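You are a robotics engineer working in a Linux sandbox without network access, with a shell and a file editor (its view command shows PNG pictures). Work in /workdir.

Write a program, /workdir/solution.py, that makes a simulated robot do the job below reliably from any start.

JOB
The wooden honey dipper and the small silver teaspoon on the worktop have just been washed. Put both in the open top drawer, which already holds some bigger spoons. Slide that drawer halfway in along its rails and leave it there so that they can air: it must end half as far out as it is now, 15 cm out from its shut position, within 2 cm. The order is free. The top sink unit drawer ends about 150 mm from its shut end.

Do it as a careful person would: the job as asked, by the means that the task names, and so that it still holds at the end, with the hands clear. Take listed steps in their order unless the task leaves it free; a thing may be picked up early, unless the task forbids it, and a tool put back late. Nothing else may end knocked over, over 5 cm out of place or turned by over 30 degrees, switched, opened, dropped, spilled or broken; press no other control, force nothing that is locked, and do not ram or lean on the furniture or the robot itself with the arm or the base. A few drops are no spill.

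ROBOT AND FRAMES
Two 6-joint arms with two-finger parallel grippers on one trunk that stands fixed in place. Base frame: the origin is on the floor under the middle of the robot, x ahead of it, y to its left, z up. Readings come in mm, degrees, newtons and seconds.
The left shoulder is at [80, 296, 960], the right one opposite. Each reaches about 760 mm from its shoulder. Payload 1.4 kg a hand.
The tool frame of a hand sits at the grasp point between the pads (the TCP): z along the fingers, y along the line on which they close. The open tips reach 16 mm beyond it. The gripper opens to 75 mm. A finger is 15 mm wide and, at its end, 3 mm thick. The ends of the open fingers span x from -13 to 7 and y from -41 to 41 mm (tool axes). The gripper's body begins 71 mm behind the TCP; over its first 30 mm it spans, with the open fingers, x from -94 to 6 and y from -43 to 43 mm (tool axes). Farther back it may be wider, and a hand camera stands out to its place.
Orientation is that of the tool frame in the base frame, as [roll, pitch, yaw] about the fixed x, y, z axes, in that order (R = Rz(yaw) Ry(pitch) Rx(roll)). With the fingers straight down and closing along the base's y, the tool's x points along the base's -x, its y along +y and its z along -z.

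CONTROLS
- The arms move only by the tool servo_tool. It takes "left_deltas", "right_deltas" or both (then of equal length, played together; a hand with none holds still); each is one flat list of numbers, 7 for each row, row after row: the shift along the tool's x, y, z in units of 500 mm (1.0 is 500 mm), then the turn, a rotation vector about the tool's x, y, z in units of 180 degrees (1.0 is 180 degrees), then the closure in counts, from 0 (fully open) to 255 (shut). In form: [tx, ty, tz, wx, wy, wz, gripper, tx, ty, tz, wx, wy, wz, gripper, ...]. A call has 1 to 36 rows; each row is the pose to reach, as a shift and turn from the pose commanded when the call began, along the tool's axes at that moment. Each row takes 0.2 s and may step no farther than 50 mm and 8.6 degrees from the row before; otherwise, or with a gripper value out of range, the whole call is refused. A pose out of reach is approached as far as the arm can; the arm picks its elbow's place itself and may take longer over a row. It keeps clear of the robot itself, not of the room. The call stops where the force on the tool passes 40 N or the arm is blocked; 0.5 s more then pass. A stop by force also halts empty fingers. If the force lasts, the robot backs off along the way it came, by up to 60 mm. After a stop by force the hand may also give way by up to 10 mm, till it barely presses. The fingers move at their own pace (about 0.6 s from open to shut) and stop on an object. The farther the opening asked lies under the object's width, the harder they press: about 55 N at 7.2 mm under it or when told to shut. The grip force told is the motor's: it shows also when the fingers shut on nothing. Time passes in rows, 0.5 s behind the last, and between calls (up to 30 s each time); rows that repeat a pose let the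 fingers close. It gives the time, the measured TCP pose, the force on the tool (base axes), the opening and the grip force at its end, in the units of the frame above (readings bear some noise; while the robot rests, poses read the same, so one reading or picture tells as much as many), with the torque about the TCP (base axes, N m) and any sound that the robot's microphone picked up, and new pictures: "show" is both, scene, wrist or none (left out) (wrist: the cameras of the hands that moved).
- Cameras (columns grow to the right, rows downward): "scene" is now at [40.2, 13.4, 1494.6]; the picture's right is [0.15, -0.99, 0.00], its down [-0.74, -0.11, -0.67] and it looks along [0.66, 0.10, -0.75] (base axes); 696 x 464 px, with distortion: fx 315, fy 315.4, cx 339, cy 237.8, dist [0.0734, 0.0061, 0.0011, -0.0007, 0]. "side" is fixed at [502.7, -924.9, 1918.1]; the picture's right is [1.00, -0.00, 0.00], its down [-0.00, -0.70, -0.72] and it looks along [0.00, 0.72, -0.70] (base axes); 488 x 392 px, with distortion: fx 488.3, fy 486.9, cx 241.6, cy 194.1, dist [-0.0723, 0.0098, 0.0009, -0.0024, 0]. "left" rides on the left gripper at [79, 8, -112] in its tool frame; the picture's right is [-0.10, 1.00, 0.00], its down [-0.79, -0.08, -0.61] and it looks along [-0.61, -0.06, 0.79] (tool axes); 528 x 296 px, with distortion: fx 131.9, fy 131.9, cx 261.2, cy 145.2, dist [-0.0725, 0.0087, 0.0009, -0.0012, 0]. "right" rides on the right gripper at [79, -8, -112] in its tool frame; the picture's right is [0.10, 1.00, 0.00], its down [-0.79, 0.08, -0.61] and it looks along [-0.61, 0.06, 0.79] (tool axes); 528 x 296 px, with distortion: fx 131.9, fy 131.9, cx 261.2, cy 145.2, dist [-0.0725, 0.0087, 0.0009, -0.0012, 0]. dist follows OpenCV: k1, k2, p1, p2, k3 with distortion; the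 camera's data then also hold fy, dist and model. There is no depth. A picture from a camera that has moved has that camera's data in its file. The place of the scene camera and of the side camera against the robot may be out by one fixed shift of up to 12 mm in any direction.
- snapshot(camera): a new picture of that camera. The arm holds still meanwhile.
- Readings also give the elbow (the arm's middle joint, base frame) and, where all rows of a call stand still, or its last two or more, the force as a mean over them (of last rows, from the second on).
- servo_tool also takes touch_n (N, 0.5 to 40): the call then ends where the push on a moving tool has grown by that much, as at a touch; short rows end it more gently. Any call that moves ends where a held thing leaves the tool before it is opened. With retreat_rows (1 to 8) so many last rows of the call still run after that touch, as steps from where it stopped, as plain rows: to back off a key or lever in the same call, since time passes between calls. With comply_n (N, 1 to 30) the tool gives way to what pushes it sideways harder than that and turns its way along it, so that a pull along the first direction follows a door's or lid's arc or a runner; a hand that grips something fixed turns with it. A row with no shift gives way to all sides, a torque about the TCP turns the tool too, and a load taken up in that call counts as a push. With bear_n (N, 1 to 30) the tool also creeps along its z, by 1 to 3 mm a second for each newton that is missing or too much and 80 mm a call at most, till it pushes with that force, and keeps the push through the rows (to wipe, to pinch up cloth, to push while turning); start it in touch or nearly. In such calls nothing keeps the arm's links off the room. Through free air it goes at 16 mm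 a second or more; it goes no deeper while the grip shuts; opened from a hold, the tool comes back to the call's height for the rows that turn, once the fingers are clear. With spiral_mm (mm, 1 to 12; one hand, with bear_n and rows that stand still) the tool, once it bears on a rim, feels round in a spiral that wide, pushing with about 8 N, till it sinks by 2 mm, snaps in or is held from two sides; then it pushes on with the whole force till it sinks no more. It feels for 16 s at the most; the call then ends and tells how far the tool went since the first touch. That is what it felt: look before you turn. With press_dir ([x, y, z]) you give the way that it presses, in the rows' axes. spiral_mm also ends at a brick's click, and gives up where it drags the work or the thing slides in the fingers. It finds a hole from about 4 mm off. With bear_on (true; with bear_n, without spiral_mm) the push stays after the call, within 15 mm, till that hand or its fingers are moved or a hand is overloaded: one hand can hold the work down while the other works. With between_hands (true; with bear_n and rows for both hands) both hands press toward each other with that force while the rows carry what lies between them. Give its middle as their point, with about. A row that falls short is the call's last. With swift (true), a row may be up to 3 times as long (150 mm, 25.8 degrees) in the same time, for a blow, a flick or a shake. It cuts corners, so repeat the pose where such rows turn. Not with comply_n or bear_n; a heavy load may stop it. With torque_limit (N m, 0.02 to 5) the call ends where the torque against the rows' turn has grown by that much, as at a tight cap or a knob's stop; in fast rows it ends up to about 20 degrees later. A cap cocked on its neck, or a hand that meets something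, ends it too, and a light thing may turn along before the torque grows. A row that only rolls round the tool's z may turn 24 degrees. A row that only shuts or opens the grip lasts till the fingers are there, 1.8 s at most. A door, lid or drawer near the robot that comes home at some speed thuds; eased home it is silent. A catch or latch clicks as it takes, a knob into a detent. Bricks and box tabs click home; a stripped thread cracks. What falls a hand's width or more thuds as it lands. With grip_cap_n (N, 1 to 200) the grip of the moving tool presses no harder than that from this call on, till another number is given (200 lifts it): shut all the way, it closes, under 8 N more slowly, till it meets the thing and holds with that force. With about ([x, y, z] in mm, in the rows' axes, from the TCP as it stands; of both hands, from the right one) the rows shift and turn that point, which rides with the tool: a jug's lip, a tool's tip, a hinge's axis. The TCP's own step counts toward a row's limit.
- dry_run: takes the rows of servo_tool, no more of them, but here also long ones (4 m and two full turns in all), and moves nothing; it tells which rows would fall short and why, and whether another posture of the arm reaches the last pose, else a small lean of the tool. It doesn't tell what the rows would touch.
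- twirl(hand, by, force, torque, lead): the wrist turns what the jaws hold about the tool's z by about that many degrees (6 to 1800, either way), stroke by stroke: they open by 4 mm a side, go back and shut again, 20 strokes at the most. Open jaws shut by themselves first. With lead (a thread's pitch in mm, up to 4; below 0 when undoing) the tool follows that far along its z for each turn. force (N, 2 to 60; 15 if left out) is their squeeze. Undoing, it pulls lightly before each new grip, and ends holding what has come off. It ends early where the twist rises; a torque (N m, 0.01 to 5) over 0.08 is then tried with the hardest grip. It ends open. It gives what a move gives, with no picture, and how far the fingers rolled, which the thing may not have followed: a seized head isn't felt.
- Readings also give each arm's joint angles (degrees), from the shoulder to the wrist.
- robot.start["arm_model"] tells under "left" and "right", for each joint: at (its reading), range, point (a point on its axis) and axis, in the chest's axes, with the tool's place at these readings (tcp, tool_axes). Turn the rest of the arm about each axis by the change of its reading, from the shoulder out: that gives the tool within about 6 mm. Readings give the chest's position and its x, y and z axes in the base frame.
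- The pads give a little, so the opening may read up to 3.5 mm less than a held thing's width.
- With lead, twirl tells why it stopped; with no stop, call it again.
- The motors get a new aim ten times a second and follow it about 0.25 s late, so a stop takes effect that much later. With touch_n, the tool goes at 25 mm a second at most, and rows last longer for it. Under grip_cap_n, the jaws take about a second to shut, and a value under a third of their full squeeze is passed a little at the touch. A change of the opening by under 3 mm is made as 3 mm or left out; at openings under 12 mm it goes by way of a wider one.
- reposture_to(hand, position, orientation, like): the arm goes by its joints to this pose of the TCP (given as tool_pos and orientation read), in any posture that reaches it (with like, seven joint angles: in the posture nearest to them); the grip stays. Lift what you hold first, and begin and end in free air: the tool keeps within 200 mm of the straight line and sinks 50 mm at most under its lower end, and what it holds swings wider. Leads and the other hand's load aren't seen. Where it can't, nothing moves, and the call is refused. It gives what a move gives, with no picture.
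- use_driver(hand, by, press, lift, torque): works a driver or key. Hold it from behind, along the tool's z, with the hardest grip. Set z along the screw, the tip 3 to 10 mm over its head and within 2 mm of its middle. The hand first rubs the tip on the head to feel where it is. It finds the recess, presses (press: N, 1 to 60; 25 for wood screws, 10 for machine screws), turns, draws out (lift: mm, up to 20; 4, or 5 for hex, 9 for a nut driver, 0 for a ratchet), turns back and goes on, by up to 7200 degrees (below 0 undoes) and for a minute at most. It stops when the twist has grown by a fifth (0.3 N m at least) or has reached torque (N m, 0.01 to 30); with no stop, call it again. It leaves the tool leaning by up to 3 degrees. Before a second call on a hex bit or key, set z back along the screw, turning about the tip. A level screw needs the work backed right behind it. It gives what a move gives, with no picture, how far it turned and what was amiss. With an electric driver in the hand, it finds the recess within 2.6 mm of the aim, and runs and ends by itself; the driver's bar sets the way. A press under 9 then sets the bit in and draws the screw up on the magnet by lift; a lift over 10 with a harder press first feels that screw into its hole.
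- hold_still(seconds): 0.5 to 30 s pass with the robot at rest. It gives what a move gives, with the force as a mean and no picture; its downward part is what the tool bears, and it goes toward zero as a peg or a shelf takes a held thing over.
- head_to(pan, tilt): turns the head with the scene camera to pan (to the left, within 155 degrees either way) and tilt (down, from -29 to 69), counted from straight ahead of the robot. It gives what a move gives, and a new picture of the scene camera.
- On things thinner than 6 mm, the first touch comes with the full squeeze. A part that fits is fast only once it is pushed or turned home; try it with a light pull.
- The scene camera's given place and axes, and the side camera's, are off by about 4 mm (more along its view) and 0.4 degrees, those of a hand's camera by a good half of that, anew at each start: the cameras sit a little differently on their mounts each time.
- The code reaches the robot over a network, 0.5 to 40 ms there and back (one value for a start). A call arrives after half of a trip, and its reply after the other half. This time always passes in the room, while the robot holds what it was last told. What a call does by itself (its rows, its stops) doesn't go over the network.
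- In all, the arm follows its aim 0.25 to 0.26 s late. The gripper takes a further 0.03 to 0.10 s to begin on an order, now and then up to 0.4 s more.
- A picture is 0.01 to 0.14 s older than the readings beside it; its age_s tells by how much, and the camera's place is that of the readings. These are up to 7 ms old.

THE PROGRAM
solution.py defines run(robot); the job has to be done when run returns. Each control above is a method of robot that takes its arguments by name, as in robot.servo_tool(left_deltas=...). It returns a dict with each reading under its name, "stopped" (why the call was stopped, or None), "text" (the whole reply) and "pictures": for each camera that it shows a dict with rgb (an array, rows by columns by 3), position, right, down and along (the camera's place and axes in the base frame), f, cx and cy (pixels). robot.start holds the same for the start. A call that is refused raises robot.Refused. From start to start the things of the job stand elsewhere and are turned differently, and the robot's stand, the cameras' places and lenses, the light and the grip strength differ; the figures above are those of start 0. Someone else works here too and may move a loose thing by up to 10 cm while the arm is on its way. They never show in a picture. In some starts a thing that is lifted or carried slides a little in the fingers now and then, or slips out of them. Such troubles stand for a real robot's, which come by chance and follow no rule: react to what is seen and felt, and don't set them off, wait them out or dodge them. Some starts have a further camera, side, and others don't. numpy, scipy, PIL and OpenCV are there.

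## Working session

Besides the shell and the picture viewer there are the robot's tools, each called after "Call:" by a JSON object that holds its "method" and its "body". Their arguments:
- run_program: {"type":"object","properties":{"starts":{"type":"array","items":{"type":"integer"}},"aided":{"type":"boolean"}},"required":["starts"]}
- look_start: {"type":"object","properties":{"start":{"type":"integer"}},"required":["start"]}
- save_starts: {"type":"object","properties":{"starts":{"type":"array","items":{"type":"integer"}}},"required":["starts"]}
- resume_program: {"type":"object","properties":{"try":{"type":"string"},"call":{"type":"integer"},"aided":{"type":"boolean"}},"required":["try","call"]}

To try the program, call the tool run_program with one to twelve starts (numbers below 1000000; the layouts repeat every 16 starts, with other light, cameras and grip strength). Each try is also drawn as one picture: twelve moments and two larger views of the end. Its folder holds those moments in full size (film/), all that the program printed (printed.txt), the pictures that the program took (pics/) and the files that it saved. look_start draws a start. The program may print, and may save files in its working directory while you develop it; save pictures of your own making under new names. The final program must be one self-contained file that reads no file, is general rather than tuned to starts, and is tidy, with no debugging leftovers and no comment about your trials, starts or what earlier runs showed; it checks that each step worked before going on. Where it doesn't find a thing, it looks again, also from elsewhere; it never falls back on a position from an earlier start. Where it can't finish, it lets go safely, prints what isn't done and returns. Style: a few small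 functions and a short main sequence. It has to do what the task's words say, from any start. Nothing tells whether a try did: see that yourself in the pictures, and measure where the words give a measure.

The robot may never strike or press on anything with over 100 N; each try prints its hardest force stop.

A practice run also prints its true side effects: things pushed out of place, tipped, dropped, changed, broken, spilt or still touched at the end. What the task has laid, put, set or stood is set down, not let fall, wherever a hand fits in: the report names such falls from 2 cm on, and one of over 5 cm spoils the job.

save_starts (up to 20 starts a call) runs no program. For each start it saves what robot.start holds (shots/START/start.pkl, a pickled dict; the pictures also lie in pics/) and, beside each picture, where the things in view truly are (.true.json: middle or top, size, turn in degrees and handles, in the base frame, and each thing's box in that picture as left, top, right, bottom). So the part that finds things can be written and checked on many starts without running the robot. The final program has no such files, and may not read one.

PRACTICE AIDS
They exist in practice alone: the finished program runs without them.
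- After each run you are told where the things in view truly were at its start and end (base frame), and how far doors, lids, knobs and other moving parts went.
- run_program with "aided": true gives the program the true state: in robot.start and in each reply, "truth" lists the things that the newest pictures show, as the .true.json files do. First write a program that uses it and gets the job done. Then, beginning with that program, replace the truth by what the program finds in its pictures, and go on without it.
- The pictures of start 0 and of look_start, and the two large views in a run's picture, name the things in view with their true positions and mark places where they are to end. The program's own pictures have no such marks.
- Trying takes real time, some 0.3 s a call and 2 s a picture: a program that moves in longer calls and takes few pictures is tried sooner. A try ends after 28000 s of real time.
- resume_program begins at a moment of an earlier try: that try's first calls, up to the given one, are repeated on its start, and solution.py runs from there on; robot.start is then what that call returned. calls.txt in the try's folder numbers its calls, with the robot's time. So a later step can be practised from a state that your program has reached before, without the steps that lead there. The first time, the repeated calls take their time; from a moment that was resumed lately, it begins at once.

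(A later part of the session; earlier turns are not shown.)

```bash
cd /workdir; ls -la . dev runs view | head -120; cat dev/p1.py
```

```text
.:
total 68
drwxr-xr-x  8 agent agent  4096 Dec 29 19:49 .
drwxr-xr-x 22 root  root   4096 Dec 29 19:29 ..
drwxr-xr-x  2 agent agent  4096 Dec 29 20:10 dev
drwxr-xr-x  2 agent agent  4096 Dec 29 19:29 pics
drwxr-xr-x  8 agent agent  4096 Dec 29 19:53 runs
drwxr-xr-x 18 agent agent  4096 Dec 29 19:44 shots
-rw-r--r--  1 agent agent 36637 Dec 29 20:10 solution.py
drwxr-xr-x  3 agent agent  4096 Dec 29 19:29 start0
drwxr-xr-x  2 agent agent  4096 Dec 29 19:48 view

dev:
total 116
drwxr-xr-x 2 agent agent  4096 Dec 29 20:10 .
drwxr-xr-x 8 agent agent  4096 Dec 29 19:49 ..
-rw-r--r-- 1 agent agent  2934 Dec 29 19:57 bundle.py
-rw-r--r-- 1 agent agent  1747 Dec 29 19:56 cam.py
-rw-r--r-- 1 agent agent   942 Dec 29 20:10 dbg.py
-rw-r--r-- 1 agent agent  6133 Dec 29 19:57 edge.py
-rw-r--r-- 1 agent agent   252 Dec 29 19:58 g.json
-rw-r--r-- 1 agent agent   252 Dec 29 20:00 g2.json
-rw-r--r-- 1 agent agent  4336 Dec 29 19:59 jfit.py
-rw-r--r-- 1 agent agent  1973 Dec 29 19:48 kin.py
-rw-r--r-- 1 agent agent   429 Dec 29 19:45 mont.py
-rw-r--r-- 1 agent agent 18074 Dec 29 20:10 p1.py
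-rw-r--r-- 1 agent agent 16132 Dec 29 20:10 p2.py
-rw-r--r-- 1 agent agent   613 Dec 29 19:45 tab.py
-rw-r--r-- 1 agent agent   202 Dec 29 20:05 util.py
-rw-r--r-- 1 agent agent   996 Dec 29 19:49 x1.py
-rw-r--r-- 1 agent agent  1767 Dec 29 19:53 x2.py
-rw-r--r-- 1 agent agent  1489 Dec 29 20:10 x3.py
-rw-r--r-- 1 agent agent  3489 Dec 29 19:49 xlib.py
-rw-r--r-- 1 agent agent   191 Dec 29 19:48 zoom.py

runs:
total 32
drwxr-xr-x 8 agent agent 4096 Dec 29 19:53 .
drwxr-xr-x 8 agent agent 4096 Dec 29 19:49 ..
drwxr-xr-x 3 agent agent 4096 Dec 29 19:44 002_start1
drwxr-xr-x 4 agent agent 4096 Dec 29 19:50 003_start0
drwxr-xr-x 4 agent agent 4096 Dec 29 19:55 004_start1
drwxr-xr-x 4 agent agent 4096 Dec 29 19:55 004_start13
drwxr-xr-x 4 agent agent 4096 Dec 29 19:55 004_start4
drwxr-xr-x 4 agent agent 4096 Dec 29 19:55 004_start8

view:
total 8212
drwxr-xr-x 2 agent agent    4096 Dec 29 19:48 .
drwxr-xr-x 8 agent agent    4096 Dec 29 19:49 ..
-rw-r--r-- 1 agent agent 1792742 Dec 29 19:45 m0.png
-rw-r--r-- 1 agent agent 1789656 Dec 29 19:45 m1.png
-rw-r--r-- 1 agent agent 1851414 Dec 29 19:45 m2.png
-rw-r--r-- 1 agent agent 1717689 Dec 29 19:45 m3.png
-rw-r--r-- 1 agent agent 1239815 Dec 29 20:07 z.png
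"""Put the honey dipper and the teaspoon into the open drawer and slide the drawer halfway in.

Lengths are in mm and angles in degrees. The work is planned in the unit's frame: its origin is on the floor under
the handle of the drawer as it is found, u runs to the right along the worktop, v into the unit and z up.
"""
import itertools

import cv2
import numpy as np
from scipy.ndimage import distance_transform_edt, gaussian_filter1d
from scipy.spatial.transform import Rotation

# ---------------------------------------------------------------- the sink unit

TOP, UNDERSIDE, EDGE, RIGHT_END, BACK = 910., 880., 295.5, 321., 915.
FLOOR, WALL_TOP, INNER, OUTER = 767., 844.5, 256.5, 269.5
FACE, FACE_INNER, FACE_HALF, FACE_TOP, FACE_FOOT = 35., 53., 298.5, 876., 735.
FOUND_OUT, WANTED_OUT = 300., 150.
UP = np.array([0., 0., 1.])


def solids(slid):
    """The worktop and the drawer, pushed in by `slid`, as boxes (lowest corner, highest corner)."""
    face, inner = FACE + slid, FACE_INNER + slid
    return np.array([[(-1500, EDGE, UNDERSIDE), (RIGHT_END, BACK, TOP)],
                     [(-FACE_HALF, face, FACE_FOOT), (FACE_HALF, inner, FACE_TOP)],
                     [(-OUTER, inner, 750), (-INNER, BACK, WALL_TOP)],
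                     [(INNER, inner, 750), (OUTER, BACK, WALL_TOP)],
                     [(-OUTER, inner, 700), (OUTER, BACK, FLOOR)]])


def in_sight(eye, points, slid):
    """Which points are not hidden from the eye by the unit."""
    free = True
    with np.errstate(divide='ignore', invalid='ignore'):
        for low, high in solids(slid):
            a, b = (low + 1 - eye) / (points - eye), (high - 1 - eye) / (points - eye)
            enter, leave = np.minimum(a, b).max(-1), np.maximum(a, b).min(-1)
            free = free & ~((enter < leave) & (enter < 1) & (leave > 0))
    return free


def outline(slid):
    """The straight edges of the unit as (one end, other end, 1 if the edge slides with the drawer)."""
    face, inner = FACE + slid, FACE_INNER + slid
    edges = [((-900, EDGE, z), (RIGHT_END, EDGE, z), 0) for z in (TOP, UNDERSIDE)]
    edges += [((RIGHT_END, EDGE, TOP), (RIGHT_END, 500, TOP), 0), ((INNER, inner, FLOOR), (INNER, 400, FLOOR), 0)]
    edges += [((u, inner, WALL_TOP), (u, 350, WALL_TOP), 0) for u in (-OUTER, -INNER, INNER, OUTER)]
    edges += [((-FACE_HALF, v, z), (FACE_HALF, v, z), 1) for v, z in ((face, FACE_TOP), (inner, FACE_TOP), (face, FACE_FOOT))]
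    edges += [((u, face, FACE_FOOT), (u, face, FACE_TOP), 1) for u in (-FACE_HALF, FACE_HALF)]
    return [(np.array(a, float), np.array(b, float), slides) for a, b, slides in edges]


# ---------------------------------------------------------------- geometry and kinematics

def turn(rotvec):
    return Rotation.from_rotvec(rotvec, degrees=True).as_matrix()


def turn_between(a, b):
    """The rotation vector, in the outer frame's axes, that turns the axes a into the axes b."""
    return Rotation.from_matrix(b @ a.T).as_rotvec(degrees=True)


def tool_axes(heading, pitch, roll):
    """Fingers down with the camera behind them, seen along `heading`; pitch swings the tips ahead, roll aside."""
    angles = np.stack(np.broadcast_arrays(heading, roll, 180 - np.asarray(pitch)), -1)
    return Rotation.from_euler('ZXY', angles, degrees=True).as_matrix()


def level(heading):
    a = np.radians(heading)
    return np.stack([np.cos(a), np.sin(a), np.zeros_like(a)], -1)


def bearing(v):
    return np.degrees(np.arctan2(v[..., 1], v[..., 0]))


def dot(a, b):
    return (a * b).sum(-1)


def grid(*ranges):
    return [g.ravel() for g in np.meshgrid(*ranges, indexing='ij')]


UPPER_ARM, FOREARM, FOREARM_RISE, WRIST_LINK, HAND_LENGTH, HAND_CRANK = 264., 245., 60., 74., 166.3, 44.
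JOINT_LOW, JOINT_HIGH = np.array([-144, -80, 24, -83, 8, -113]), np.array([168, 112, 168, 83, 172, 113])


def forward(q, side):
    """The TCP, the tool's axes and the chain (shoulder, elbow, wrist, hand's root) in the base frame."""
    q = np.radians(q)[..., None]
    out = level(-side * np.degrees(q[..., 0, 0]))
    aside = np.cross(UP, out)

    def way(angle):
        return np.sin(angle) * out + np.cos(angle) * UP
    fore = q[..., 1, :] + q[..., 2, :]
    link, swing, spin = fore + q[..., 3, :], side * (q[..., 4, :] - np.pi / 2), -side * q[..., 5, :]
    shoulder = np.array([60., 300. * side, 960.]) + 20 * out
    elbow = shoulder + UPPER_ARM * way(q[..., 1, :])
    wrist = elbow + FOREARM * way(fore) + FOREARM_RISE * way(fore - np.pi / 2)
    root = wrist + WRIST_LINK * way(link)
    z = np.cos(swing) * way(link) + np.sin(swing) * aside
    x = np.cos(spin) * way(link + np.pi / 2) + np.sin(spin) * np.cross(z, way(link + np.pi / 2))
    return root + HAND_LENGTH * z + HAND_CRANK * x, np.stack([x, np.cross(z, x), z], -1), np.stack([shoulder, elbow, wrist, root], -2)


def inverse(p, axes, side):
    """The joint angles for a pose in the base frame; NaN where the arm is too short."""
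    x, z = axes[..., 0], axes[..., 2]
    root = p - HAND_LENGTH * z - HAND_CRANK * x - np.array([60., 300. * side, 960.])
    out = level(bearing(root))
    link = np.arctan2(dot(z, out), z[..., 2]) % (2 * np.pi)
    r, h = dot(root, out) - 20 - WRIST_LINK * np.sin(link), root[..., 2] - WRIST_LINK * np.cos(link)
    fore = np.hypot(FOREARM, FOREARM_RISE)
    cos = (r * r + h * h - UPPER_ARM ** 2 - fore ** 2) / (2 * UPPER_ARM * fore)
    bend = np.arccos(np.where(np.abs(cos) <= 1, cos, np.nan))
    lean = np.arctan2(r, h) - np.arctan2(fore * np.sin(bend), UPPER_ARM + fore * np.cos(bend))
    elbow = bend + np.arctan2(FOREARM_RISE, FOREARM)
    swing = np.arcsin(np.clip(dot(z, np.cross(UP, out)), -1, 1))
    x0 = np.cos(link)[..., None] * out - np.sin(link)[..., None] * UP
    spin = np.arctan2(dot(x, np.cross(z, x0)), dot(x, x0))
    return np.degrees(np.stack([-side * np.radians(bearing(root)), lean, elbow, link - lean - elbow,
                                np.pi / 2 + side * swing, -side * spin], -1))


def joint_margin(q):
    """How many degrees are left to the nearest joint's end; negative for a pose out of reach."""
    return np.nan_to_num(np.minimum(q - JOINT_LOW, JOINT_HIGH - q).min(-1), nan=-99)


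# ---------------------------------------------------------------- pictures and the fit of the unit's edges

class View:
    """A picture with its camera's pose in the unit's frame; `blind` marks where the camera sees its own hand."""

    def __init__(self, picture, blind, place, axes, slid):
        self.picture, self.blind, self.place, self.axes, self.slid = picture, blind, place, axes, slid

    def moved(self, step):
        """The view after a step of the camera's place (3), its turn (3) and the drawer (1)."""
        return View(self.picture, self.blind, self.place + step[:3], turn(step[3:6]) @ self.axes, self.slid + step[6])

    def project(self, points):
        c = self.picture
        k1, k2, p1, p2, k3 = c.get('dist', np.zeros(5))
        ray = (points - self.place) @ self.axes
        depth = np.maximum(ray[..., 2], 0.3 * np.linalg.norm(ray, axis=-1))
        x, y = ray[..., 0] / depth, ray[..., 1] / depth
        r = x * x + y * y
        gain = 1 + r * (k1 + r * (k2 + r * k3))
        pixels = np.stack([c['f'] * (x * gain + 2 * p1 * x * y + p2 * (r + 2 * x * x)) + c['cx'],
                           c.get('fy', c['f']) * (y * gain + p1 * (r + 2 * y * y) + 2 * p2 * x * y) + c['cy']], -1)
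        return np.where((depth > ray[..., 2])[..., None], -99, pixels).astype(np.float32)

    def shows(self, points):
        return sample((~self.blind).astype(np.float32), self.project(points)) > 0.99

    def sees(self, points):
        """Which points lie in the picture and are hidden neither by the hand nor by the unit."""
        return self.shows(points) & in_sight(self.place, points, self.slid)

    def log_colours(self):
        image = np.log(np.asarray(self.picture['rgb'], np.float32) + 20)
        image[self.blind] = np.nan
        return image


def sample(image, pixels, outside=0.):
    rows = np.ascontiguousarray(pixels.reshape(len(pixels), -1, 2), np.float32)
    values = cv2.remap(image, rows, None, cv2.INTER_LINEAR, borderValue=(outside,) * 3)
    return values.reshape(pixels.shape[:-1] + image.shape[2:])


def edge_pieces(view, pixels_long=14):
    """The unit's edges that the view shows, cut into short pieces: starts, ends and whether they slide."""
    pieces = []
    for a, b, slides in outline(view.slid):
        points = np.linspace(a, b, int(np.linalg.norm(b - a) / 2) + 2)
        pixels, first = view.project(points), None
        for i, seen in enumerate(view.sees(points)):
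            if not seen or first is None:
                first = i if seen else None
            elif np.hypot(*(pixels[i] - pixels[first])) >= pixels_long:
                pieces.append((points[first], points[i], slides))
                first = i
    return [np.array(column) for column in zip(*pieces)]


def edge_candidates(view, starts, ends, reach):
    """For each piece its normal in the picture, and the offsets and weights of the clearest edges along it."""
    line = view.project(np.linspace(starts, ends, 12, axis=1))
    along = line[:, -1] - line[:, 0]
    normal = along[:, ::-1] * (-1, 1) / np.linalg.norm(along, axis=1, keepdims=True)
    offsets = np.arange(-reach, reach + 0.1, 0.5)
    strips = sample(view.log_colours(), line[:, None] + normal[:, None, None] * offsets[:, None, None], np.nan)
    slope = 2 * gaussian_filter1d(strips, 1.2, axis=1, order=1, truncate=3)
    strength, scatter = np.sqrt((slope.mean(2) ** 2).mean(2)), slope.var(2).mean(2)
    before, here, after = strength[:, :-2], strength[:, 1:-1], strength[:, 2:]
    peak = (here > before) & (here >= after)
    weight = np.where(peak, here ** 2 / (here ** 2 + 0.012 ** 2 + 0.8 * scatter[:, 1:-1]), 0)
    where = offsets[1:-1] + np.where(peak, 0.25 * (before - after) / (before - 2 * here + after - 1e-9), 0)
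    best = np.argsort(-weight, 1)[:, :6]
    return normal, np.take_along_axis(where, best, 1), np.take_along_axis(weight, best, 1)


def fit_edges(view, cov):
    """The step (see View.moved) that lays the unit's edges on the picture's, its covariance and each piece's fit."""
    step, stiffness = np.zeros(7), np.linalg.inv(cov)
    for reach, blurs in ((26, (2.5, 2, 2, 1.5, 1.5, 1, 1, .7)), (6, (1.2, 1, .7, .7, .5, .5)), (3, (.7, .5, .5, .5))):
        now = view.moved(step)
        pieces = edge_pieces(now)
        if not pieces:
            return np.zeros(7), cov, np.zeros(1)
        starts, ends, slides = pieces
        normal, where, weight = edge_candidates(now, starts, ends, reach)
        middle = (starts + ends) / 2
        jac = np.stack([dot(now.moved(d).project(middle + np.outer(slides, (0, d[6], 0))) - now.project(middle), normal)
                        for d in 0.1 * np.eye(7)], 1) / 0.1
        tries = np.zeros((1, 7))
        if reach > 6:
            tries = np.random.default_rng(0).multivariate_normal(np.zeros(7), cov, 3000)
            rough = (weight * np.exp(-0.5 * ((where - (tries @ jac.T)[..., None]) / 2.5) ** 2)).max(2).sum(1)
            tries = tries[np.argsort(-rough)[:60]]
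        for blur in blurs:
            miss = where - (tries @ jac.T)[..., None]
            match = weight * np.exp(-0.5 * (miss / blur) ** 2)
            pull = match / (match.sum(2, keepdims=True) + 0.3) / (3 * blur ** 2)
            info = (pull.sum(2)[:, None] * jac.T) @ jac + stiffness
            tries = tries + np.linalg.solve(info, ((pull * miss).sum(2) @ jac - (tries + step) @ stiffness)[..., None])[..., 0]
        best = np.argmax(match.max(2).sum(1) - 0.5 * dot((tries + step) @ stiffness, tries + step))
        step = step + tries[best]
    return step, np.linalg.inv(info[best]), match[best].max(1)


def camera_pose(picture):
    return np.array(picture['position'], float), np.array([picture[k] for k in ('right', 'down', 'along')], float).T


def guess_unit(picture, cell=8., count=6):
    """Likely places (x, y, heading) of the unit in the base frame, from a coarse search for its level edges."""
    view = View(picture, np.zeros(picture['rgb'].shape[:2], bool), *camera_pose(picture), 0.)
    grey, pad = view.log_colours().mean(2), 150
    x, y = np.meshgrid(*[np.arange(-900, 1500, cell / 2)] * 2)
    edges = [(a, b) for a, b, _ in outline(0) if a[2] == b[2]]
    fields = {}
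    for z in {a[2] for a, _ in edges}:
        flat = sample(grey, view.project(np.dstack([x, y + (-300), np.full_like(x, z)])), np.nan)
        slope = np.nan_to_num(cv2.Sobel(flat, -1, 1, 0) + 1j * cv2.Sobel(flat, -1, 0, 1)) / 8
        field = slope ** 2 / (np.abs(slope) ** 2 + 0.015 ** 2)
        fields[z] = np.pad(cv2.GaussianBlur(np.dstack([field.real, field.imag]), (0, 0), 1.5)[::2, ::2], ((pad,) * 2,) * 2 + ((0, 0),))
    size, found = len(x) // 2, []
    for heading in np.arange(-180, 180, 2.):
        axes, score = turn(heading * UP), np.zeros((size, size), np.float32)
        for a, b in edges:
            way = np.radians(2 * bearing(axes @ (b - a)))
            response = fields[a[2]] @ -np.float32([np.cos(way), np.sin(way)])
            for i, j, _ in np.rint(np.linspace(a, b, int(np.linalg.norm(b - a) / 40)) @ axes.T / cell).astype(int) + pad:
                score += response[j:j + size, i:i + size]
        j, i = np.unravel_index(score.argmax(), score.shape)
        found.append((score[j, i], x[2 * j, 2 * i], y[2 * j, 2 * i] - 300, heading))
    return [np.array(f[1:]) for f in sorted(found, reverse=True)[:count]]


class Belief:
    """A Kalman filter for what the readings don't tell: where the unit and its drawer are, how the cameras sit on
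    their mounts, and how far the working arm's joints truly are from their readings."""
    UNIT, SLID, HEAD, JOINTS, SAG, MOUNT = slice(0, 3), 3, slice(4, 10), slice(10, 16), slice(16, 19), slice(19, 25)
    SPREAD = [15, 15, 1.5, 2] + [6, 6, 6, .4, .4, .4] + [1, 1, 1, 2, 2, 4] + [.5, .5, .5] + [1.5, 1.5, 1.5, .25, .25, .25]
    PICTURE_SPREAD = np.array([.8, .8, .8, .2, .2, .2, .1])

    def __init__(self, unit, side=1):
        self.x, self.cov, self.side = np.r_[unit, np.zeros(22)], np.diag(np.square(self.SPREAD)), side

    def copy(self, step=0.):
        other = Belief(self.x[self.UNIT], self.side)
        other.x, other.cov = self.x + step, self.cov.copy()
        return other

    def to_unit(self, p, axes=np.eye(3)):
        frame = turn(self.x[2] * UP)
        return (p - (self.x[0], self.x[1], 0)) @ frame, frame.T @ axes

    def to_base(self, p, axes=np.eye(3)):
        frame = turn(self.x[2] * UP)
        return p @ frame.T + (self.x[0], self.x[1], 0), frame @ axes

    def joint_errors(self, q):
        """Fixed offsets, and a sag of the three pitch joints that grows as their links lie flatter."""
        flat = np.sin(np.radians(np.cumsum(q[..., 1:4], -1)))
        return self.x[self.JOINTS] + np.pad(flat * self.x[self.SAG], [(0, 0)] * (q.ndim - 1) + [(1, 2)])

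    def pose(self, q):
        """The true pose of the tool, in the unit's frame, at the joint readings q."""
        return self.to_unit(*forward(q + self.joint_errors(q), self.side)[:2])

    def chain(self, q):
        return self.to_unit(forward(q + self.joint_errors(q), self.side)[2])[0]

    def joints(self, p, axes):
        """The joint readings at which the tool truly has this pose."""
        q = inverse(*self.to_base(p, axes), self.side)
        return q - self.joint_errors(q)

    def view(self, picture, hand=None):
        """The picture as a View; `hand` is the working hand's reading if that hand's camera took it."""
        place, axes = camera_pose(picture)
        blind = np.zeros(picture['rgb'].shape[:2], bool)
        if hand is None:
            error = self.x[self.HEAD]
            return View(picture, blind, *self.to_unit(place + error[:3], axes @ turn(error[3:])), self.x[self.SLID])
        error, (p, tool) = self.x[self.MOUNT], self.pose(hand.q)
        own = hand_view(picture, hand)
        return View(picture, own.blind, p + tool @ (own.place + error[:3]), tool @ own.axes @ turn(error[3:]), self.x[self.SLID])

    def learn(self, picture, hand=None):
        """Update from the unit's edges in the picture. Gives the fitted view and how well each piece fits."""
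        view = self.view(picture, hand)
        others = [self.copy(0.1 * d).view(picture, hand) for d in np.eye(len(self.x))]
        jac = np.array([[*(o.place - view.place), *turn_between(view.axes, o.axes), o.slid - view.slid] for o in others]).T / 0.1
        before = jac @ self.cov @ jac.T + np.diag(self.PICTURE_SPREAD ** 2)
        step, after, match = fit_edges(view, before)
        gain = self.cov @ jac.T @ np.linalg.inv(before)
        self.x, self.cov = self.x + gain @ step, self.cov + gain @ (after - before) @ gain.T
        return view.moved(step), match


def hand_view(picture, hand):
    """A hand camera's picture as a View in the tool's own frame, blind where it shows the hand."""
    place, axes = camera_pose(picture)
    view = View(picture, np.zeros(picture['rgb'].shape[:2], bool), (place - hand.p) @ hand.axes, hand.axes.T @ axes, 0.)
    finger = np.array([(7, -2, 18), (7, 6, 18), (-14, -2, 18), (-14, 6, 18), (0, -3, -64), (0, 33, -64), (-70, -3, -50), (-70, 33, -50)])
    parts = [(finger + (0, hand.width / 2, 0)) * (1, s, 1) for s in (-1, 1)]
    parts += [np.array(list(itertools.product(*spans)), float)
              for spans in (((-94, 8), (-50, 50), (-64, -101)), ((-60, -12), (-32, 32), (-101, -118)))]
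    for part in parts:
        cv2.fillConvexPoly(view.blind.view(np.uint8), cv2.convexHull(np.rint(view.project(part)).astype(np.int32)), 1)
    return view


class Reading:
    """What the robot tells of one hand: joint angles, pose in the base frame, opening."""

    def __init__(self, reply, name):
        self.q = np.array(reply[name + '_joint angles'], float)[[0, 1, 3, 4, 5, 6]]
        self.p = np.array(reply[name + '_tool_pos'], float)
        self.axes = Rotation.from_euler('xyz', reply[name + '_orientation'], degrees=True).as_matrix()
        self.width = reply[name + '_gripper_width']
```

```bash
cd /workdir; cat dev/p2.py
```

```text
# ---------------------------------------------------------------- the two things, and finding them

class Kind:
    """A slim thing with a head. `profile` lists (place along it, half width, height of its middle line) as it lies;
    `grips` lists (place along it, cost); `wooden` things are told by their colour, others by their glints."""

    def __init__(self, name, wooden, neck, profile, grips):
        self.name, self.wooden, self.neck, self.profile, self.grips = name, wooden, neck, np.array(profile, float), grips

    def half_width(self, s):
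        return np.interp(s, *self.profile.T[[0, 1]])

    def height(self, s):
        return np.interp(s, *self.profile.T[[0, 2]])


DIPPER = Kind('honey dipper', True, 30, [(-70, 4, 4), (28, 4, 10.5), (40, 10, 11.3), (52, 12, 12), (63, 9, 12.7), (70, 4, 13)],
              [(10, 0), (-5, 1), (-25, 6), (-45, 14), (52, 14)])
TEASPOON = Kind('teaspoon', False, 25, [(-70, 4, 2), (-52, 4, 2), (-20, 3, 7), (15, 2, 12.5), (24, 4, 12), (33, 12, 10),
                                        (46, 14.5, 9), (60, 11, 10), (70, 3, 12)],
                [(-5, 0), (-20, 3), (-40, 14), (46, 30)])


class Thing:
    """A kind of thing lying with its middle over `spot` (on the surface that bears it), its head towards `heading`."""

    def __init__(self, kind, spot, heading):
        self.kind, self.spot, self.heading = kind, np.array(spot, float), heading

    def at(self, s):
        return self.spot + np.multiply.outer(s, level(self.heading)) + np.multiply.outer(self.kind.height(s), UP)

    def balls(self):
        """Spheres (x, y, z, radius) along the thing."""
        s = np.array([-66., -50, -35, -20, -5, 10, 25, 40, 52, 62])
        return np.column_stack([self.at(s), np.minimum(self.kind.half_width(s), self.kind.height(s))])


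class Patch:
    """A view's part of a level surface seen from straight above, as its departure from the bare surface."""
    CELL, LIFT = 2., 7.

    def __init__(self, view, area):
        (u0, v0, self.z), (u1, v1) = area
        self.eye, self.corner = view.place, np.array([u0, v0])
        u, v = np.meshgrid(np.arange(u0, u1, self.CELL), np.arange(v0, v1, self.CELL))
        points = np.dstack([u, v, np.full_like(u, self.z + self.LIFT)])
        self.seen = view.sees(points) & view.sees(points - self.LIFT * UP) & (view.place[2] - self.z > 0.2 * np.hypot(u - view.place[0], v - view.place[1]))
        flat = sample(np.nan_to_num(cv2.GaussianBlur(np.log(np.asarray(view.picture['rgb'], np.float32) + 20), (0, 0), 0.5)), view.project(points))
        flat = flat[tuple(distance_transform_edt(~self.seen, return_distances=False, return_indices=True))]
        coded = np.stack([(flat.mean(2) - 3) * 95, (flat[..., 0] - flat[..., 2]) * 160 + 100, flat[..., 0] * 0], -1)
        bare = cv2.medianBlur(np.clip(coded + 0.5, 0, 255).astype(np.uint8), 35)
        light, warmth = (coded - bare)[..., 0] / 95, (coded - bare)[..., 1] / 160
        noise = 1.5 * np.median(np.abs(light[self.seen])) if self.seen.any() else 0
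        self.wood = squash(np.maximum(cv2.GaussianBlur(warmth, (0, 0), 0.6), 0), 0.15)
        self.marked = squash(light, 0.035 + 2.5 * noise)

    def cells(self, points):
        """Where points that stand off the surface show in the patch."""
        scale = (self.eye[2] - self.z - self.LIFT) / (self.eye[2] - points[..., 2:])
        return (self.eye[:2] + (points[..., :2] - self.eye[:2]) * scale - self.corner) / self.CELL


def squash(x, half):
    return (x ** 2 / (x ** 2 + half ** 2)).astype(np.float32)


def stencil(kind):
    """Points (along, across, height) of the head, the ring round it, the handle and the ground beside and behind it."""
    def rows(s, across):
        return np.concatenate([np.column_stack([s, a(kind.half_width(s)), kind.height(s)]) for a in across])
    head, handle = np.linspace(kind.neck + 5, 66, 7), np.linspace(-67, kind.neck - 8, 16)
    tip = [(s, t, 10) for s, t in ((78, 0), (77, 8), (77, -8), (kind.neck - 4, 11), (kind.neck - 4, -11))]
    return [rows(head, [lambda w, k=k: k * w for k in (-.8, -.4, 0, .4, .8)]),
            np.concatenate([rows(head, [lambda w, k=k: k * (w + 8) for k in (-1, 1)]), tip]),
            rows(handle, [lambda w, k=k: k * w for k in (-.5, 0, .5)]),
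            np.concatenate([rows(handle, [lambda w, k=k: k * (w + 8) for k in (-1, 1)]), [(s, t, 2) for s in (-78, -86) for t in (-3, 0, 3)]])]


def likeness(patch, kind, poses):
    """How clearly the head and the handle stand out at each pose (u, v, heading)."""
    signal = np.dstack([(patch.wood if kind.wooden else patch.marked * (1 - patch.wood)) * patch.seen, patch.seen]).astype(np.float32)
    along = level(poses[:, 2])[:, None]
    origin = np.column_stack([poses[:, :2], np.full(len(poses), patch.z)])[:, None]
    means = []
    for part, unseen in zip(stencil(kind), (0.25, 0.3, 0.15, 0.2)):
        points = origin + part[:, :1] * along + part[:, 1:2] * np.cross(UP, along) + part[:, 2:] * UP
        value, seen = sample(signal, patch.cells(points)).mean(1).T
        means.append(value + unseen * (1 - seen))
    return means[0] - means[1], means[2] - means[3]


def detect(patch, kind, near=None):
    """The best match for the kind in the patch (within 45 mm of the thing `near`, if given) and its score."""
    signal = (patch.wood if kind.wooden else patch.marked * (1 - patch.wood)) * patch.seen
    blobs = cv2.GaussianBlur(signal, (0, 0), 3.5) - cv2.GaussianBlur(signal, (0, 0), 10)
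    rows, columns = np.nonzero((blobs == cv2.dilate(blobs, np.ones((9, 9)))) & (blobs > 0.03))
    heads = (patch.corner + patch.CELL * np.column_stack([columns, rows]))[np.argsort(-blobs[rows, columns])]
    if near is not None:
        heads = heads[np.hypot(*(heads - near.at(48.)[:2]).T) < 45]
    best, best_score = None, 0.
    for head in heads[:30]:
        pose = np.r_[head, 0.]
        for shifts, turns in (((-5, 0, 5), np.arange(0, 360, 4)), (np.arange(-6, 7, 2), np.arange(-6, 7, 2)), (np.arange(-1.5, 2, .75), np.arange(-2, 2.1, .5))):
            tries = pose + np.column_stack(grid(shifts, shifts, turns))
            poses = tries - 48 * level(tries[:, 2])
            parts = likeness(patch, kind, poses)
            score = np.minimum(*parts) + 0.5 * np.maximum(*parts)
            i = score.argmax()
            pose = tries[i]
        if score[i] > best_score:
            best, best_score = Thing(kind, (*poses[i, :2], patch.z), poses[i, 2]), score[i]
    return best, best_score


WORKTOP = (-560., EDGE + 1, TOP), (RIGHT_END - 2, 760.)
DRAWER = (-INNER + 2, FACE_INNER + 2, FLOOR), (INNER - 2, 420.)


# ---------------------------------------------------------------- keeping clear

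SINK = (-1100, 372, 800), (-463, BACK, TOP + 5)
CROWDED = np.array([[(-200, 447, TOP), (400, BACK, 1040)], [(90, 300, TOP), (400, 447, 1010)],
                    [(-1500, 715, TOP), (400, BACK, 1400)], [(-860, 590, 1060), (-620, 715, 1300)]], float)
TIPS, FINGERS = slice(0, 4), slice(0, 8)


def furniture(slid):
    cabinets, handle = [(-1500, 335, 0), (RIGHT_END, BACK, UNDERSIDE)], [(-102, slid - 7, 798), (102, slid + FACE, 812)]
    runner = [(-OUTER - 14, slid + FACE_INNER, 750), (-OUTER, BACK, 800)]
    boxes = np.concatenate([solids(slid), [SINK, handle, runner, cabinets, cabinets]])
    boxes[-1, 1, 0], boxes[-2, 1, 2] = -OUTER, FLOOR
    return boxes


def hand_balls(width, side):
    """Spheres (x, y, z, radius) that cover the hand, in the tool's axes: tips, fingers, body, motor and camera."""
    finger = [(5, 1.5, 14, 2), (-11, 1.5, 14, 2), (-4, 7, -15, 8), (-14, 12, -38, 13), (-15, 15, -60, 15), (-48, 15, -62, 15), (-80, 15, -64, 15)]
    balls = [(x, s * (width / 2 + y), z, r) for x, y, z, r in finger for s in (-1, 1)]
    balls += [(x, y, -86, 15) for x in (-79, -44, -9) for y in (-34, 34)]
    return np.array(balls + [(-44, 0, -120, 32), (-44, 0, -155, 32), (84, 8 * side, -119, 19), (45, 4 * side, -122, 9)], float)


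def placed(balls, p, axes):
    """The centres of spheres given in the tool's axes, for a batch of tool poses."""
    return p[..., None, :] + balls[:, :3] @ np.swapaxes(axes, -1, -2)


def box_gaps(centres, radii, boxes):
    gaps = np.inf
    for low, high in boxes:
        beyond = np.maximum(low - centres, centres - high)
        gaps = np.minimum(gaps, np.linalg.norm(np.maximum(beyond, 0), axis=-1) + np.minimum(beyond.max(-1), 0))
    return np.nan_to_num(gaps - radii, nan=-99)


def ball_gaps(centres, radii, balls):
    if not len(balls):
        return np.full(centres.shape[:-1], 999.)
    return (np.linalg.norm(centres[..., None, :] - balls[:, :3], axis=-1) - balls[:, 3]).min(-1) - radii


def robot_balls(belief, q, balls):
    """Centres and radii of the spheres of the hand (with what it holds), the wrist and the forearm at the joints q."""
    _, elbow, wrist, root = np.moveaxis(belief.chain(q), -2, 0)
    links = np.stack([root, wrist, (wrist + elbow) / 2, elbow], -2)
    return np.concatenate([placed(balls, *belief.pose(q)), links], -2), np.r_[balls[:, 3], 42, 45, 48, 55]


def free_gaps(belief, q, balls):
    """The least gaps, at the joints q, to the furniture and to where the rack, mug, bottles and tap may stand."""
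    centres, radii = robot_balls(belief, q, balls)
    return box_gaps(centres, radii, furniture(belief.x[Belief.SLID])).min(-1), box_gaps(centres, radii, CROWDED).min(-1)


def plan_route(belief, start, goal, balls, load=None):
    """Joint waypoints to the goal that keep clear of the room, and keep a load (a point in the tool's axes) low over
    the worktop or the drawer, where it comes to no harm if it slips."""
    rng, spread = np.random.default_rng(0), np.array([10., 12, 16, 16, 16, 16])
    best = np.linspace(start, goal, 4)[1:3]
    ends = min(free_gaps(belief, np.array([start, goal]), balls)[0].min(), 25)
    for scale in (1, 1, .5, .5, .25):
        vias = np.clip(best + scale * spread * rng.normal(size=(120, 2, 6)) * rng.random((120, 1, 1)), JOINT_LOW, JOINT_HIGH)
        vias[0] = best
        knots = np.concatenate([np.broadcast_to(start, (120, 1, 6)), vias, np.broadcast_to(goal, (120, 1, 6))], 1)
        q = np.linspace(knots[:, :-1], knots[:, 1:], 7, axis=2).reshape(120, -1, 6)
        gap, crowd = free_gaps(belief, q, balls)
        cost = (np.diff(knots, axis=1) ** 2 @ (1, 1, 1, .5, .5, .25)).sum(1) ** 0.5
        cost += (np.maximum(35 - gap, 0) ** 2).mean(1) / 5 + (np.maximum(20 - crowd, 0) ** 2).mean(1) / 10 + 20 * np.maximum(ends - gap.min(1), 0)
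        if load is not None:
            u, v, z = np.moveaxis(placed(load[None], *belief.pose(q))[..., 0, :], -1, 0)
            over_worktop = np.hypot(np.maximum(EDGE + 35 - v, 0), np.maximum(-430 - u, 0))
            over_drawer = np.hypot(np.maximum(np.abs(u) - INNER + 55, 0), np.maximum(FACE_INNER + 50 - v, 0))
            cost += 2 * np.minimum(over_worktop, over_drawer).mean(1) + 0.5 * np.maximum(z - TOP - 55, 0).mean(1)
        i = cost.argmin()
        best = vias[i]
        if load is None and i == 0 and gap[0].min() >= ends and crowd[0].min() > 10:
            break
    if gap[i].min() < min(ends - 3, 12):
        raise Trouble('there is no clear way for the arm')
    return [*best, goal]


def plan_look(belief, camera, targets, start, avoid=()):
    """Joints at which the hand's camera (a hand_view) sees the targets well, unlike the joints in `avoid`."""
    rng, count = np.random.default_rng(len(avoid)), 20000
    p = targets.mean(0) * (1, 1, 0) + rng.uniform((-260, -260, TOP + 50), (260, 260, TOP + 190), (count, 3))
    axes = tool_axes(rng.uniform(-180, 180, count), rng.uniform(-35, 40, count), rng.uniform(-35, 35, count))
    q = belief.joints(p, axes)
    fits = (joint_margin(q) > 2) & (q[:, 1] > -20)
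    q, p, axes = q[fits], p[fits], axes[fits]
    gap, crowd = free_gaps(belief, q, hand_balls(75, belief.side))
    fits = (gap > 45) & (crowd > 25) & (np.abs(q[:, 0]) < 100)
    if not fits.any():
        raise Trouble('the hand finds no place to look from')
    q, p, axes = q[fits], p[fits], axes[fits]
    eye = (p + axes @ camera.place)[:, None]
    local = (targets - p[:, None]) @ axes
    seen = camera.shows(local) & in_sight(eye, targets, belief.x[Belief.SLID])
    central = dot(local - camera.place, camera.axes[:, 2]) / np.linalg.norm(targets - eye, axis=-1)
    sharpness = (eye - targets)[..., 2] * 220 ** 2 / np.linalg.norm(targets - eye, axis=-1) ** 3
    score = (seen * np.minimum(central / 0.7, 1) * np.clip(sharpness, 0, 1) ** 0.35).mean(1) - 0.0003 * np.abs(q - start).sum(1)
    for other in avoid:
        score -= 0.3 * np.exp(-((q - other) ** 2 @ (1, .5, .5, .5, 1, .5)) / 45 ** 2)
    return q[score.argmax()]


def plan_park(belief, eye, start):
    """Joints of the folded arm at which it hides least of the worktop and the drawer from the head's camera."""
    swing, lean = grid(np.arange(-140., 61, 10), (-10., 10, 30))
    q = np.column_stack([swing, lean, 100 - 1.2 * lean - 15, np.full((len(lean), 3), (80, 90, 0))])
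    balls = hand_balls(75, belief.side)
    centres, radii = robot_balls(belief, q, balls)
    centres, radii = np.concatenate([centres, belief.chain(q)[:, :2].mean(1, keepdims=True)], 1), np.r_[radii, 50]
    u, v = grid(np.linspace(-480, 200, 12), np.linspace(40, 600, 10))
    rays = np.column_stack([u, v, np.where(v > EDGE, TOP, FLOOR)])[(v > EDGE) | (u > -INNER)] - eye
    rays /= np.linalg.norm(rays, axis=1, keepdims=True)
    hidden = (np.linalg.norm(np.cross((centres - eye)[:, :, None], rays), axis=-1) < radii[:, None] + 25).any(1).mean(1)
    gap, crowd = free_gaps(belief, q, balls)
    return q[np.argmin(1000 * hidden + 0.1 * np.abs(q - start).sum(1) + 1000 * (np.minimum(gap, crowd) < 40))]


class Trouble(Exception):
    """A step can't be done."""


# ---------------------------------------------------------------- moving an arm

class Arm:
    """One arm, moved by the joint readings that it is to reach."""

    def __init__(self, robot, name):
        self.robot, self.name, self.side = robot, name, 1 if name == 'left' else -1
        self.now = Reading(robot.start, name)
        self.aim, self.closure = (self.now.p, self.now.axes), 0.

    def play(self, poses, **options):
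        """Run through poses in the base frame in one call. Gives why it was stopped, or None."""
        p0, axes0 = self.aim
        rows = [(*((p - p0) @ axes0 / 500), *(axes0.T @ turn_between(axes0, axes) / 180), self.closure) for p, axes in poses]
        self.reply = self.robot.servo_tool(**{self.name + '_deltas': np.ravel(rows).tolist()}, **options)
        self.now = Reading(self.reply, self.name)
        self.aim = (self.now.p, self.now.axes) if self.reply['stopped'] else poses[-1]
        return self.reply['stopped']

    def aimed(self):
        q = inverse(*self.aim, self.side)
        return self.now.q if np.isnan(q).any() else q

    def follow(self, waypoints, step=40., **options):
        """Go through joint waypoints in rows of at most `step` mm. Gives why it was stopped, or None."""
        knots = np.array([self.aimed(), *waypoints])
        p, axes, _ = forward(np.concatenate([np.linspace(a, b, 60) for a, b in zip(knots, knots[1:])]), self.side)
        turned = Rotation.from_matrix(axes[1:] @ np.swapaxes(axes[:-1], 1, 2)).magnitude()
        way = np.r_[0, np.cumsum(np.maximum(np.linalg.norm(np.diff(p, axis=0), axis=1) / step, np.degrees(turned) / min(7, step / 4)))]
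        marks = np.linspace(0, way[-1], int(way[-1]) + 2)[1:]
        q = np.concatenate([np.linspace(a, b, 60) for a, b in zip(knots, knots[1:])])
        rows = list(zip(*forward(np.column_stack([np.interp(marks, way, joint) for joint in q.T]), self.side)[:2]))
        rows.append(rows[-1])
        for first in range(0, len(rows), 36):
            stopped = self.play(rows[first:first + 36], **options)
            if stopped:
                return stopped
        return None

    def open_to(self, width):
        """Set the opening for the following moves."""
        self.closure = float(np.clip(255 * (1 - width / 75), 0, 255))

    def work_fingers(self, width, **options):
        self.open_to(width)
        return self.play([self.aim] * 4, **options)
```

```bash
cd /workdir; cat dev/x3.py dev/dbg.py dev/util.py dev/kin.py dev/cam.py dev/zoom.py
```

```text
def run(robot):
    arm, other = Arm(robot, 'left'), Arm(robot, 'right')
    for a in (arm, other):
        a.follow([inverse(np.r_[a.now.p[:2], 1015.], a.now.axes, a.side)])
    other.follow([np.array([-60, -10, 100, 80, 90, 0.])])
    pic = robot.start['pictures']['scene']
    bs = [Belief(g) for g in guess_unit(pic)]
    b = max(bs, key=lambda b: b.learn(pic)[1].sum())
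    v = b.to_base(np.array([-130., 280, 880]))[0] - (0, 0, 1500)
    eye = b.view(pic).place
    def go(q):
        arm.follow(plan_route(b, arm.now.q, q, hand_balls(75, 1)))
    q = plan_park(b, eye, arm.now.q); note('park', q); go(q)
    r = robot.head_to(pan=float(bearing(v)), tilt=float(np.degrees(np.arctan2(-v[2], np.hypot(*v[:2])))))
    b.learn(r['pictures']['scene'])
    cam = hand_view(robot.start['pictures']['left'], Reading(robot.start, 'left'))
    u, v = grid(np.linspace(-250, 100, 5), np.linspace(60, 290, 4)); drawer = np.column_stack([u, v, np.full(len(u), FLOOR + 40)])
    u, v = grid(np.linspace(-460, -100, 5), np.linspace(300, 560, 4)); top = np.column_stack([u, v, np.full(len(u), TOP + 2)])
    done = []
    for T in (drawer, drawer, np.r_[drawer, top], top, top):
        q = plan_look(b, cam, T, arm.now.q, done); done.append(q); go(q)
        r = robot.snapshot(camera='left'); view, m = b.learn(r['pictures']['left'], arm.now)
        LOG[-1][2].update({k: v for k, v in arm.reply.items() if k.startswith('left')})
        note('look', q, round(m.mean(), 2), len(m), b.x[10:16])


# ---------------------------------------------------------------- development only
import pickle, builtins, traceback, time
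LOG = []
NOTES = []
def note(*a):
    NOTES.append(' '.join(str(x) for x in a))
class Spy:
    def __init__(s, robot):
        s._r = robot; s.start = robot.start; s.Refused = robot.Refused; LOG.append(('start', {}, robot.start))
    def __getattr__(s, k):
        f = getattr(s._r, k)
        def g(**kw):
            r = f(**kw); LOG.append((k, kw, r))
            if r.get('stopped'): note('  STOP call', len(LOG) - 1, r['stopped'])
            return r
        return g
_run = run
def run(robot):
    np.set_printoptions(precision=1, suppress=True, linewidth=200)
    try:
        _run(Spy(robot))
    except Exception:
        note(traceback.format_exc()); print(traceback.format_exc()[-500:])
    finally:
        pickle.dump(LOG, open('log.pkl', 'wb')); open('notes.txt', 'w').write('\n'.join(NOTES) + '\n')
import sys,time,json,glob,pickle;sys.path.insert(0,'/workdir/dev')
from kin import load,truth
from cam import kframe,mont
import numpy as np
np.set_printoptions(precision=1,suppress=True,linewidth=190)
import numpy as np, pickle, json, glob
from scipy.spatial.transform import Rotation as Rot
J=[0,1,3,4,5,6]
def rot(a,t):
    a=np.asarray(a,float);K=np.array([[0,-a[2],a[1]],[a[2],0,-a[0]],[-a[1],a[0],0]])
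    return np.eye(3)+np.sin(t)*K+(1-np.cos(t))*K@K
class Arm:
    def __init__(s,start,hand):
        m=start['arm_model'][hand]; c=np.array(start['chest position'])
        s.q0=np.array(m['at'])[J]; s.lim=np.array(m['range'])[J]
        s.pt=np.array(m['point'])[J]+c; s.ax=np.array(m['axis'])[J]; s.ax/=np.linalg.norm(s.ax,axis=1)[:,None]
        s.p0=np.array(m['tcp'])+c; s.R0=np.array(m['tool_axes']).T
    def fk(s,q):
        R=np.eye(3);t=np.zeros(3);P=[];A=[]
        for i in range(6):
            P.append(R@s.pt[i]+t);A.append(R@s.ax[i])
            Ri=rot(s.ax[i],np.radians(q[i]-s.q0[i]))
            t=t+R@(s.pt[i]-Ri@s.pt[i]);R=R@Ri
        return R@s.p0+t,R@s.R0,np.array(P),np.array(A)
def load(n): return pickle.load(open(f'/workdir/shots/{n}/start.pkl','rb'))
def truth(n):
    T={}
    for f in glob.glob(f'/workdir/shots/{n}/pics/*.true.json'):
        for t in json.load(open(f))['things']: T[t['name']]=t
    return T

def ik(p,R,side):
    """side=+1 left, -1 right. returns 6 joint angles (deg) or None"""
    x,z=R[:,0],R[:,2]
    W=p-166.3*z-44*x-np.array([60,300*side,960.])
    az=np.arctan2(W[1],W[0]); er=np.array([np.cos(az),np.sin(az),0]); el=np.array([-np.sin(az),np.cos(az),0])
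    link=np.arctan2(z@er,z[2])%(2*np.pi)
    d=np.sin(link)*er+np.array([0,0,np.cos(link)])
    lat=np.arcsin(np.clip(z@el,-1,1))
    P=W-74*d; r=P@er-20; h=P[2]; D=np.hypot(r,h); a,b=264.,np.hypot(245,60)
    c=(D*D-a*a-b*b)/(2*a*b)
    if abs(c)>1: return None
    e=np.arccos(c); q2=np.arctan2(r,h)-np.arctan2(b*np.sin(e),a+b*np.cos(e)); q4=e+np.arctan2(60,245)
    q5=link-q2-q4
    x0=np.cos(link)*er-np.array([0,0,np.sin(link)]); y0=np.cross(z,x0)
    q7=np.arctan2(x@y0,x@x0)
    return np.degrees([-side*az,q2,q4,q5,np.pi/2+side*lat,-side*q7])
import numpy as np, cv2, pickle
from PIL import Image
def Kmat(c): return np.array([[c['f'],0,c['cx']],[0,c.get('fy',c['f']),c['cy']],[0,0,1.]])
def axes(c): return np.array([c['right'],c['down'],c['along']],float)
def proj(c,P):
    P=np.asarray(P,float); Q=(P-c['position'])@axes(c).T
    x,y=Q[...,0]/Q[...,2],Q[...,1]/Q[...,2]; k1,k2,p1,p2,k3=c.get('dist',[0]*5); r=x*x+y*y; g=1+r*(k1+r*(k2+r*k3))
    return np.stack([c['f']*(x*g+2*p1*x*y+p2*(r+2*x*x))+c['cx'],c.get('fy',c['f'])*(y*g+p1*(r+2*y*y)+2*p2*x*y)+c['cy']],-1)
def ray(c,uv):
    uv=np.asarray(uv,float).reshape(-1,1,2)
    n=cv2.undistortPointsIter(uv,Kmat(c),np.array(c.get('dist',[0]*5),float),None,None,(3,50,1e-9)).reshape(-1,2)
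    d=np.c_[n,np.ones(len(n))]@axes(c); return d/np.linalg.norm(d,axis=1)[:,None]
def hit(c,uv,z):
    d=ray(c,uv); return c['position']+d*((z-c['position'][2])/d[:,2])[:,None]
def mont(ims,cols,path):
    h=max(i.shape[0] for i in ims); w=max(i.shape[1] for i in ims); rows=-(-len(ims)//cols)
    M=np.zeros((h*rows,w*cols,3),np.uint8)
    for k,i in enumerate(ims):
        if i.ndim==2: i=np.dstack([i]*3)
        M[k//cols*h:k//cols*h+i.shape[0],k%cols*w:k%cols*w+i.shape[1]]=i
    Image.fromarray(M).save(path)
from scipy.spatial.transform import Rotation as Rot
def kframe(truth):
    T={t['name']:t for t in truth}
    O=np.array(T['top sink unit drawer']['handles'][0]); O[2]=0
    a=np.array(T['top sink unit drawer']['axis']); yaw=round(np.degrees(np.arctan2(-a[1],-a[0]))-90)
    O=O-(T['top sink unit drawer']['now']-300)*a/np.linalg.norm(a)
    return O,Rot.from_euler('z',yaw,degrees=True).as_matrix()
def inK(c,O,K):
    d=dict(c); d['position']=K.T@(c['position']-O)
    for k in('right','down','along'): d[k]=K.T@c[k]
    return d
import sys
from PIL import Image
f,x0,y0,x1,y1,k=sys.argv[1],*map(int,sys.argv[2:7])
Image.open(f).crop((x0,y0,x1,y1)).resize(((x1-x0)*k,(y1-y0)*k),Image.BICUBIC).save('/workdir/view/z.png')
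```

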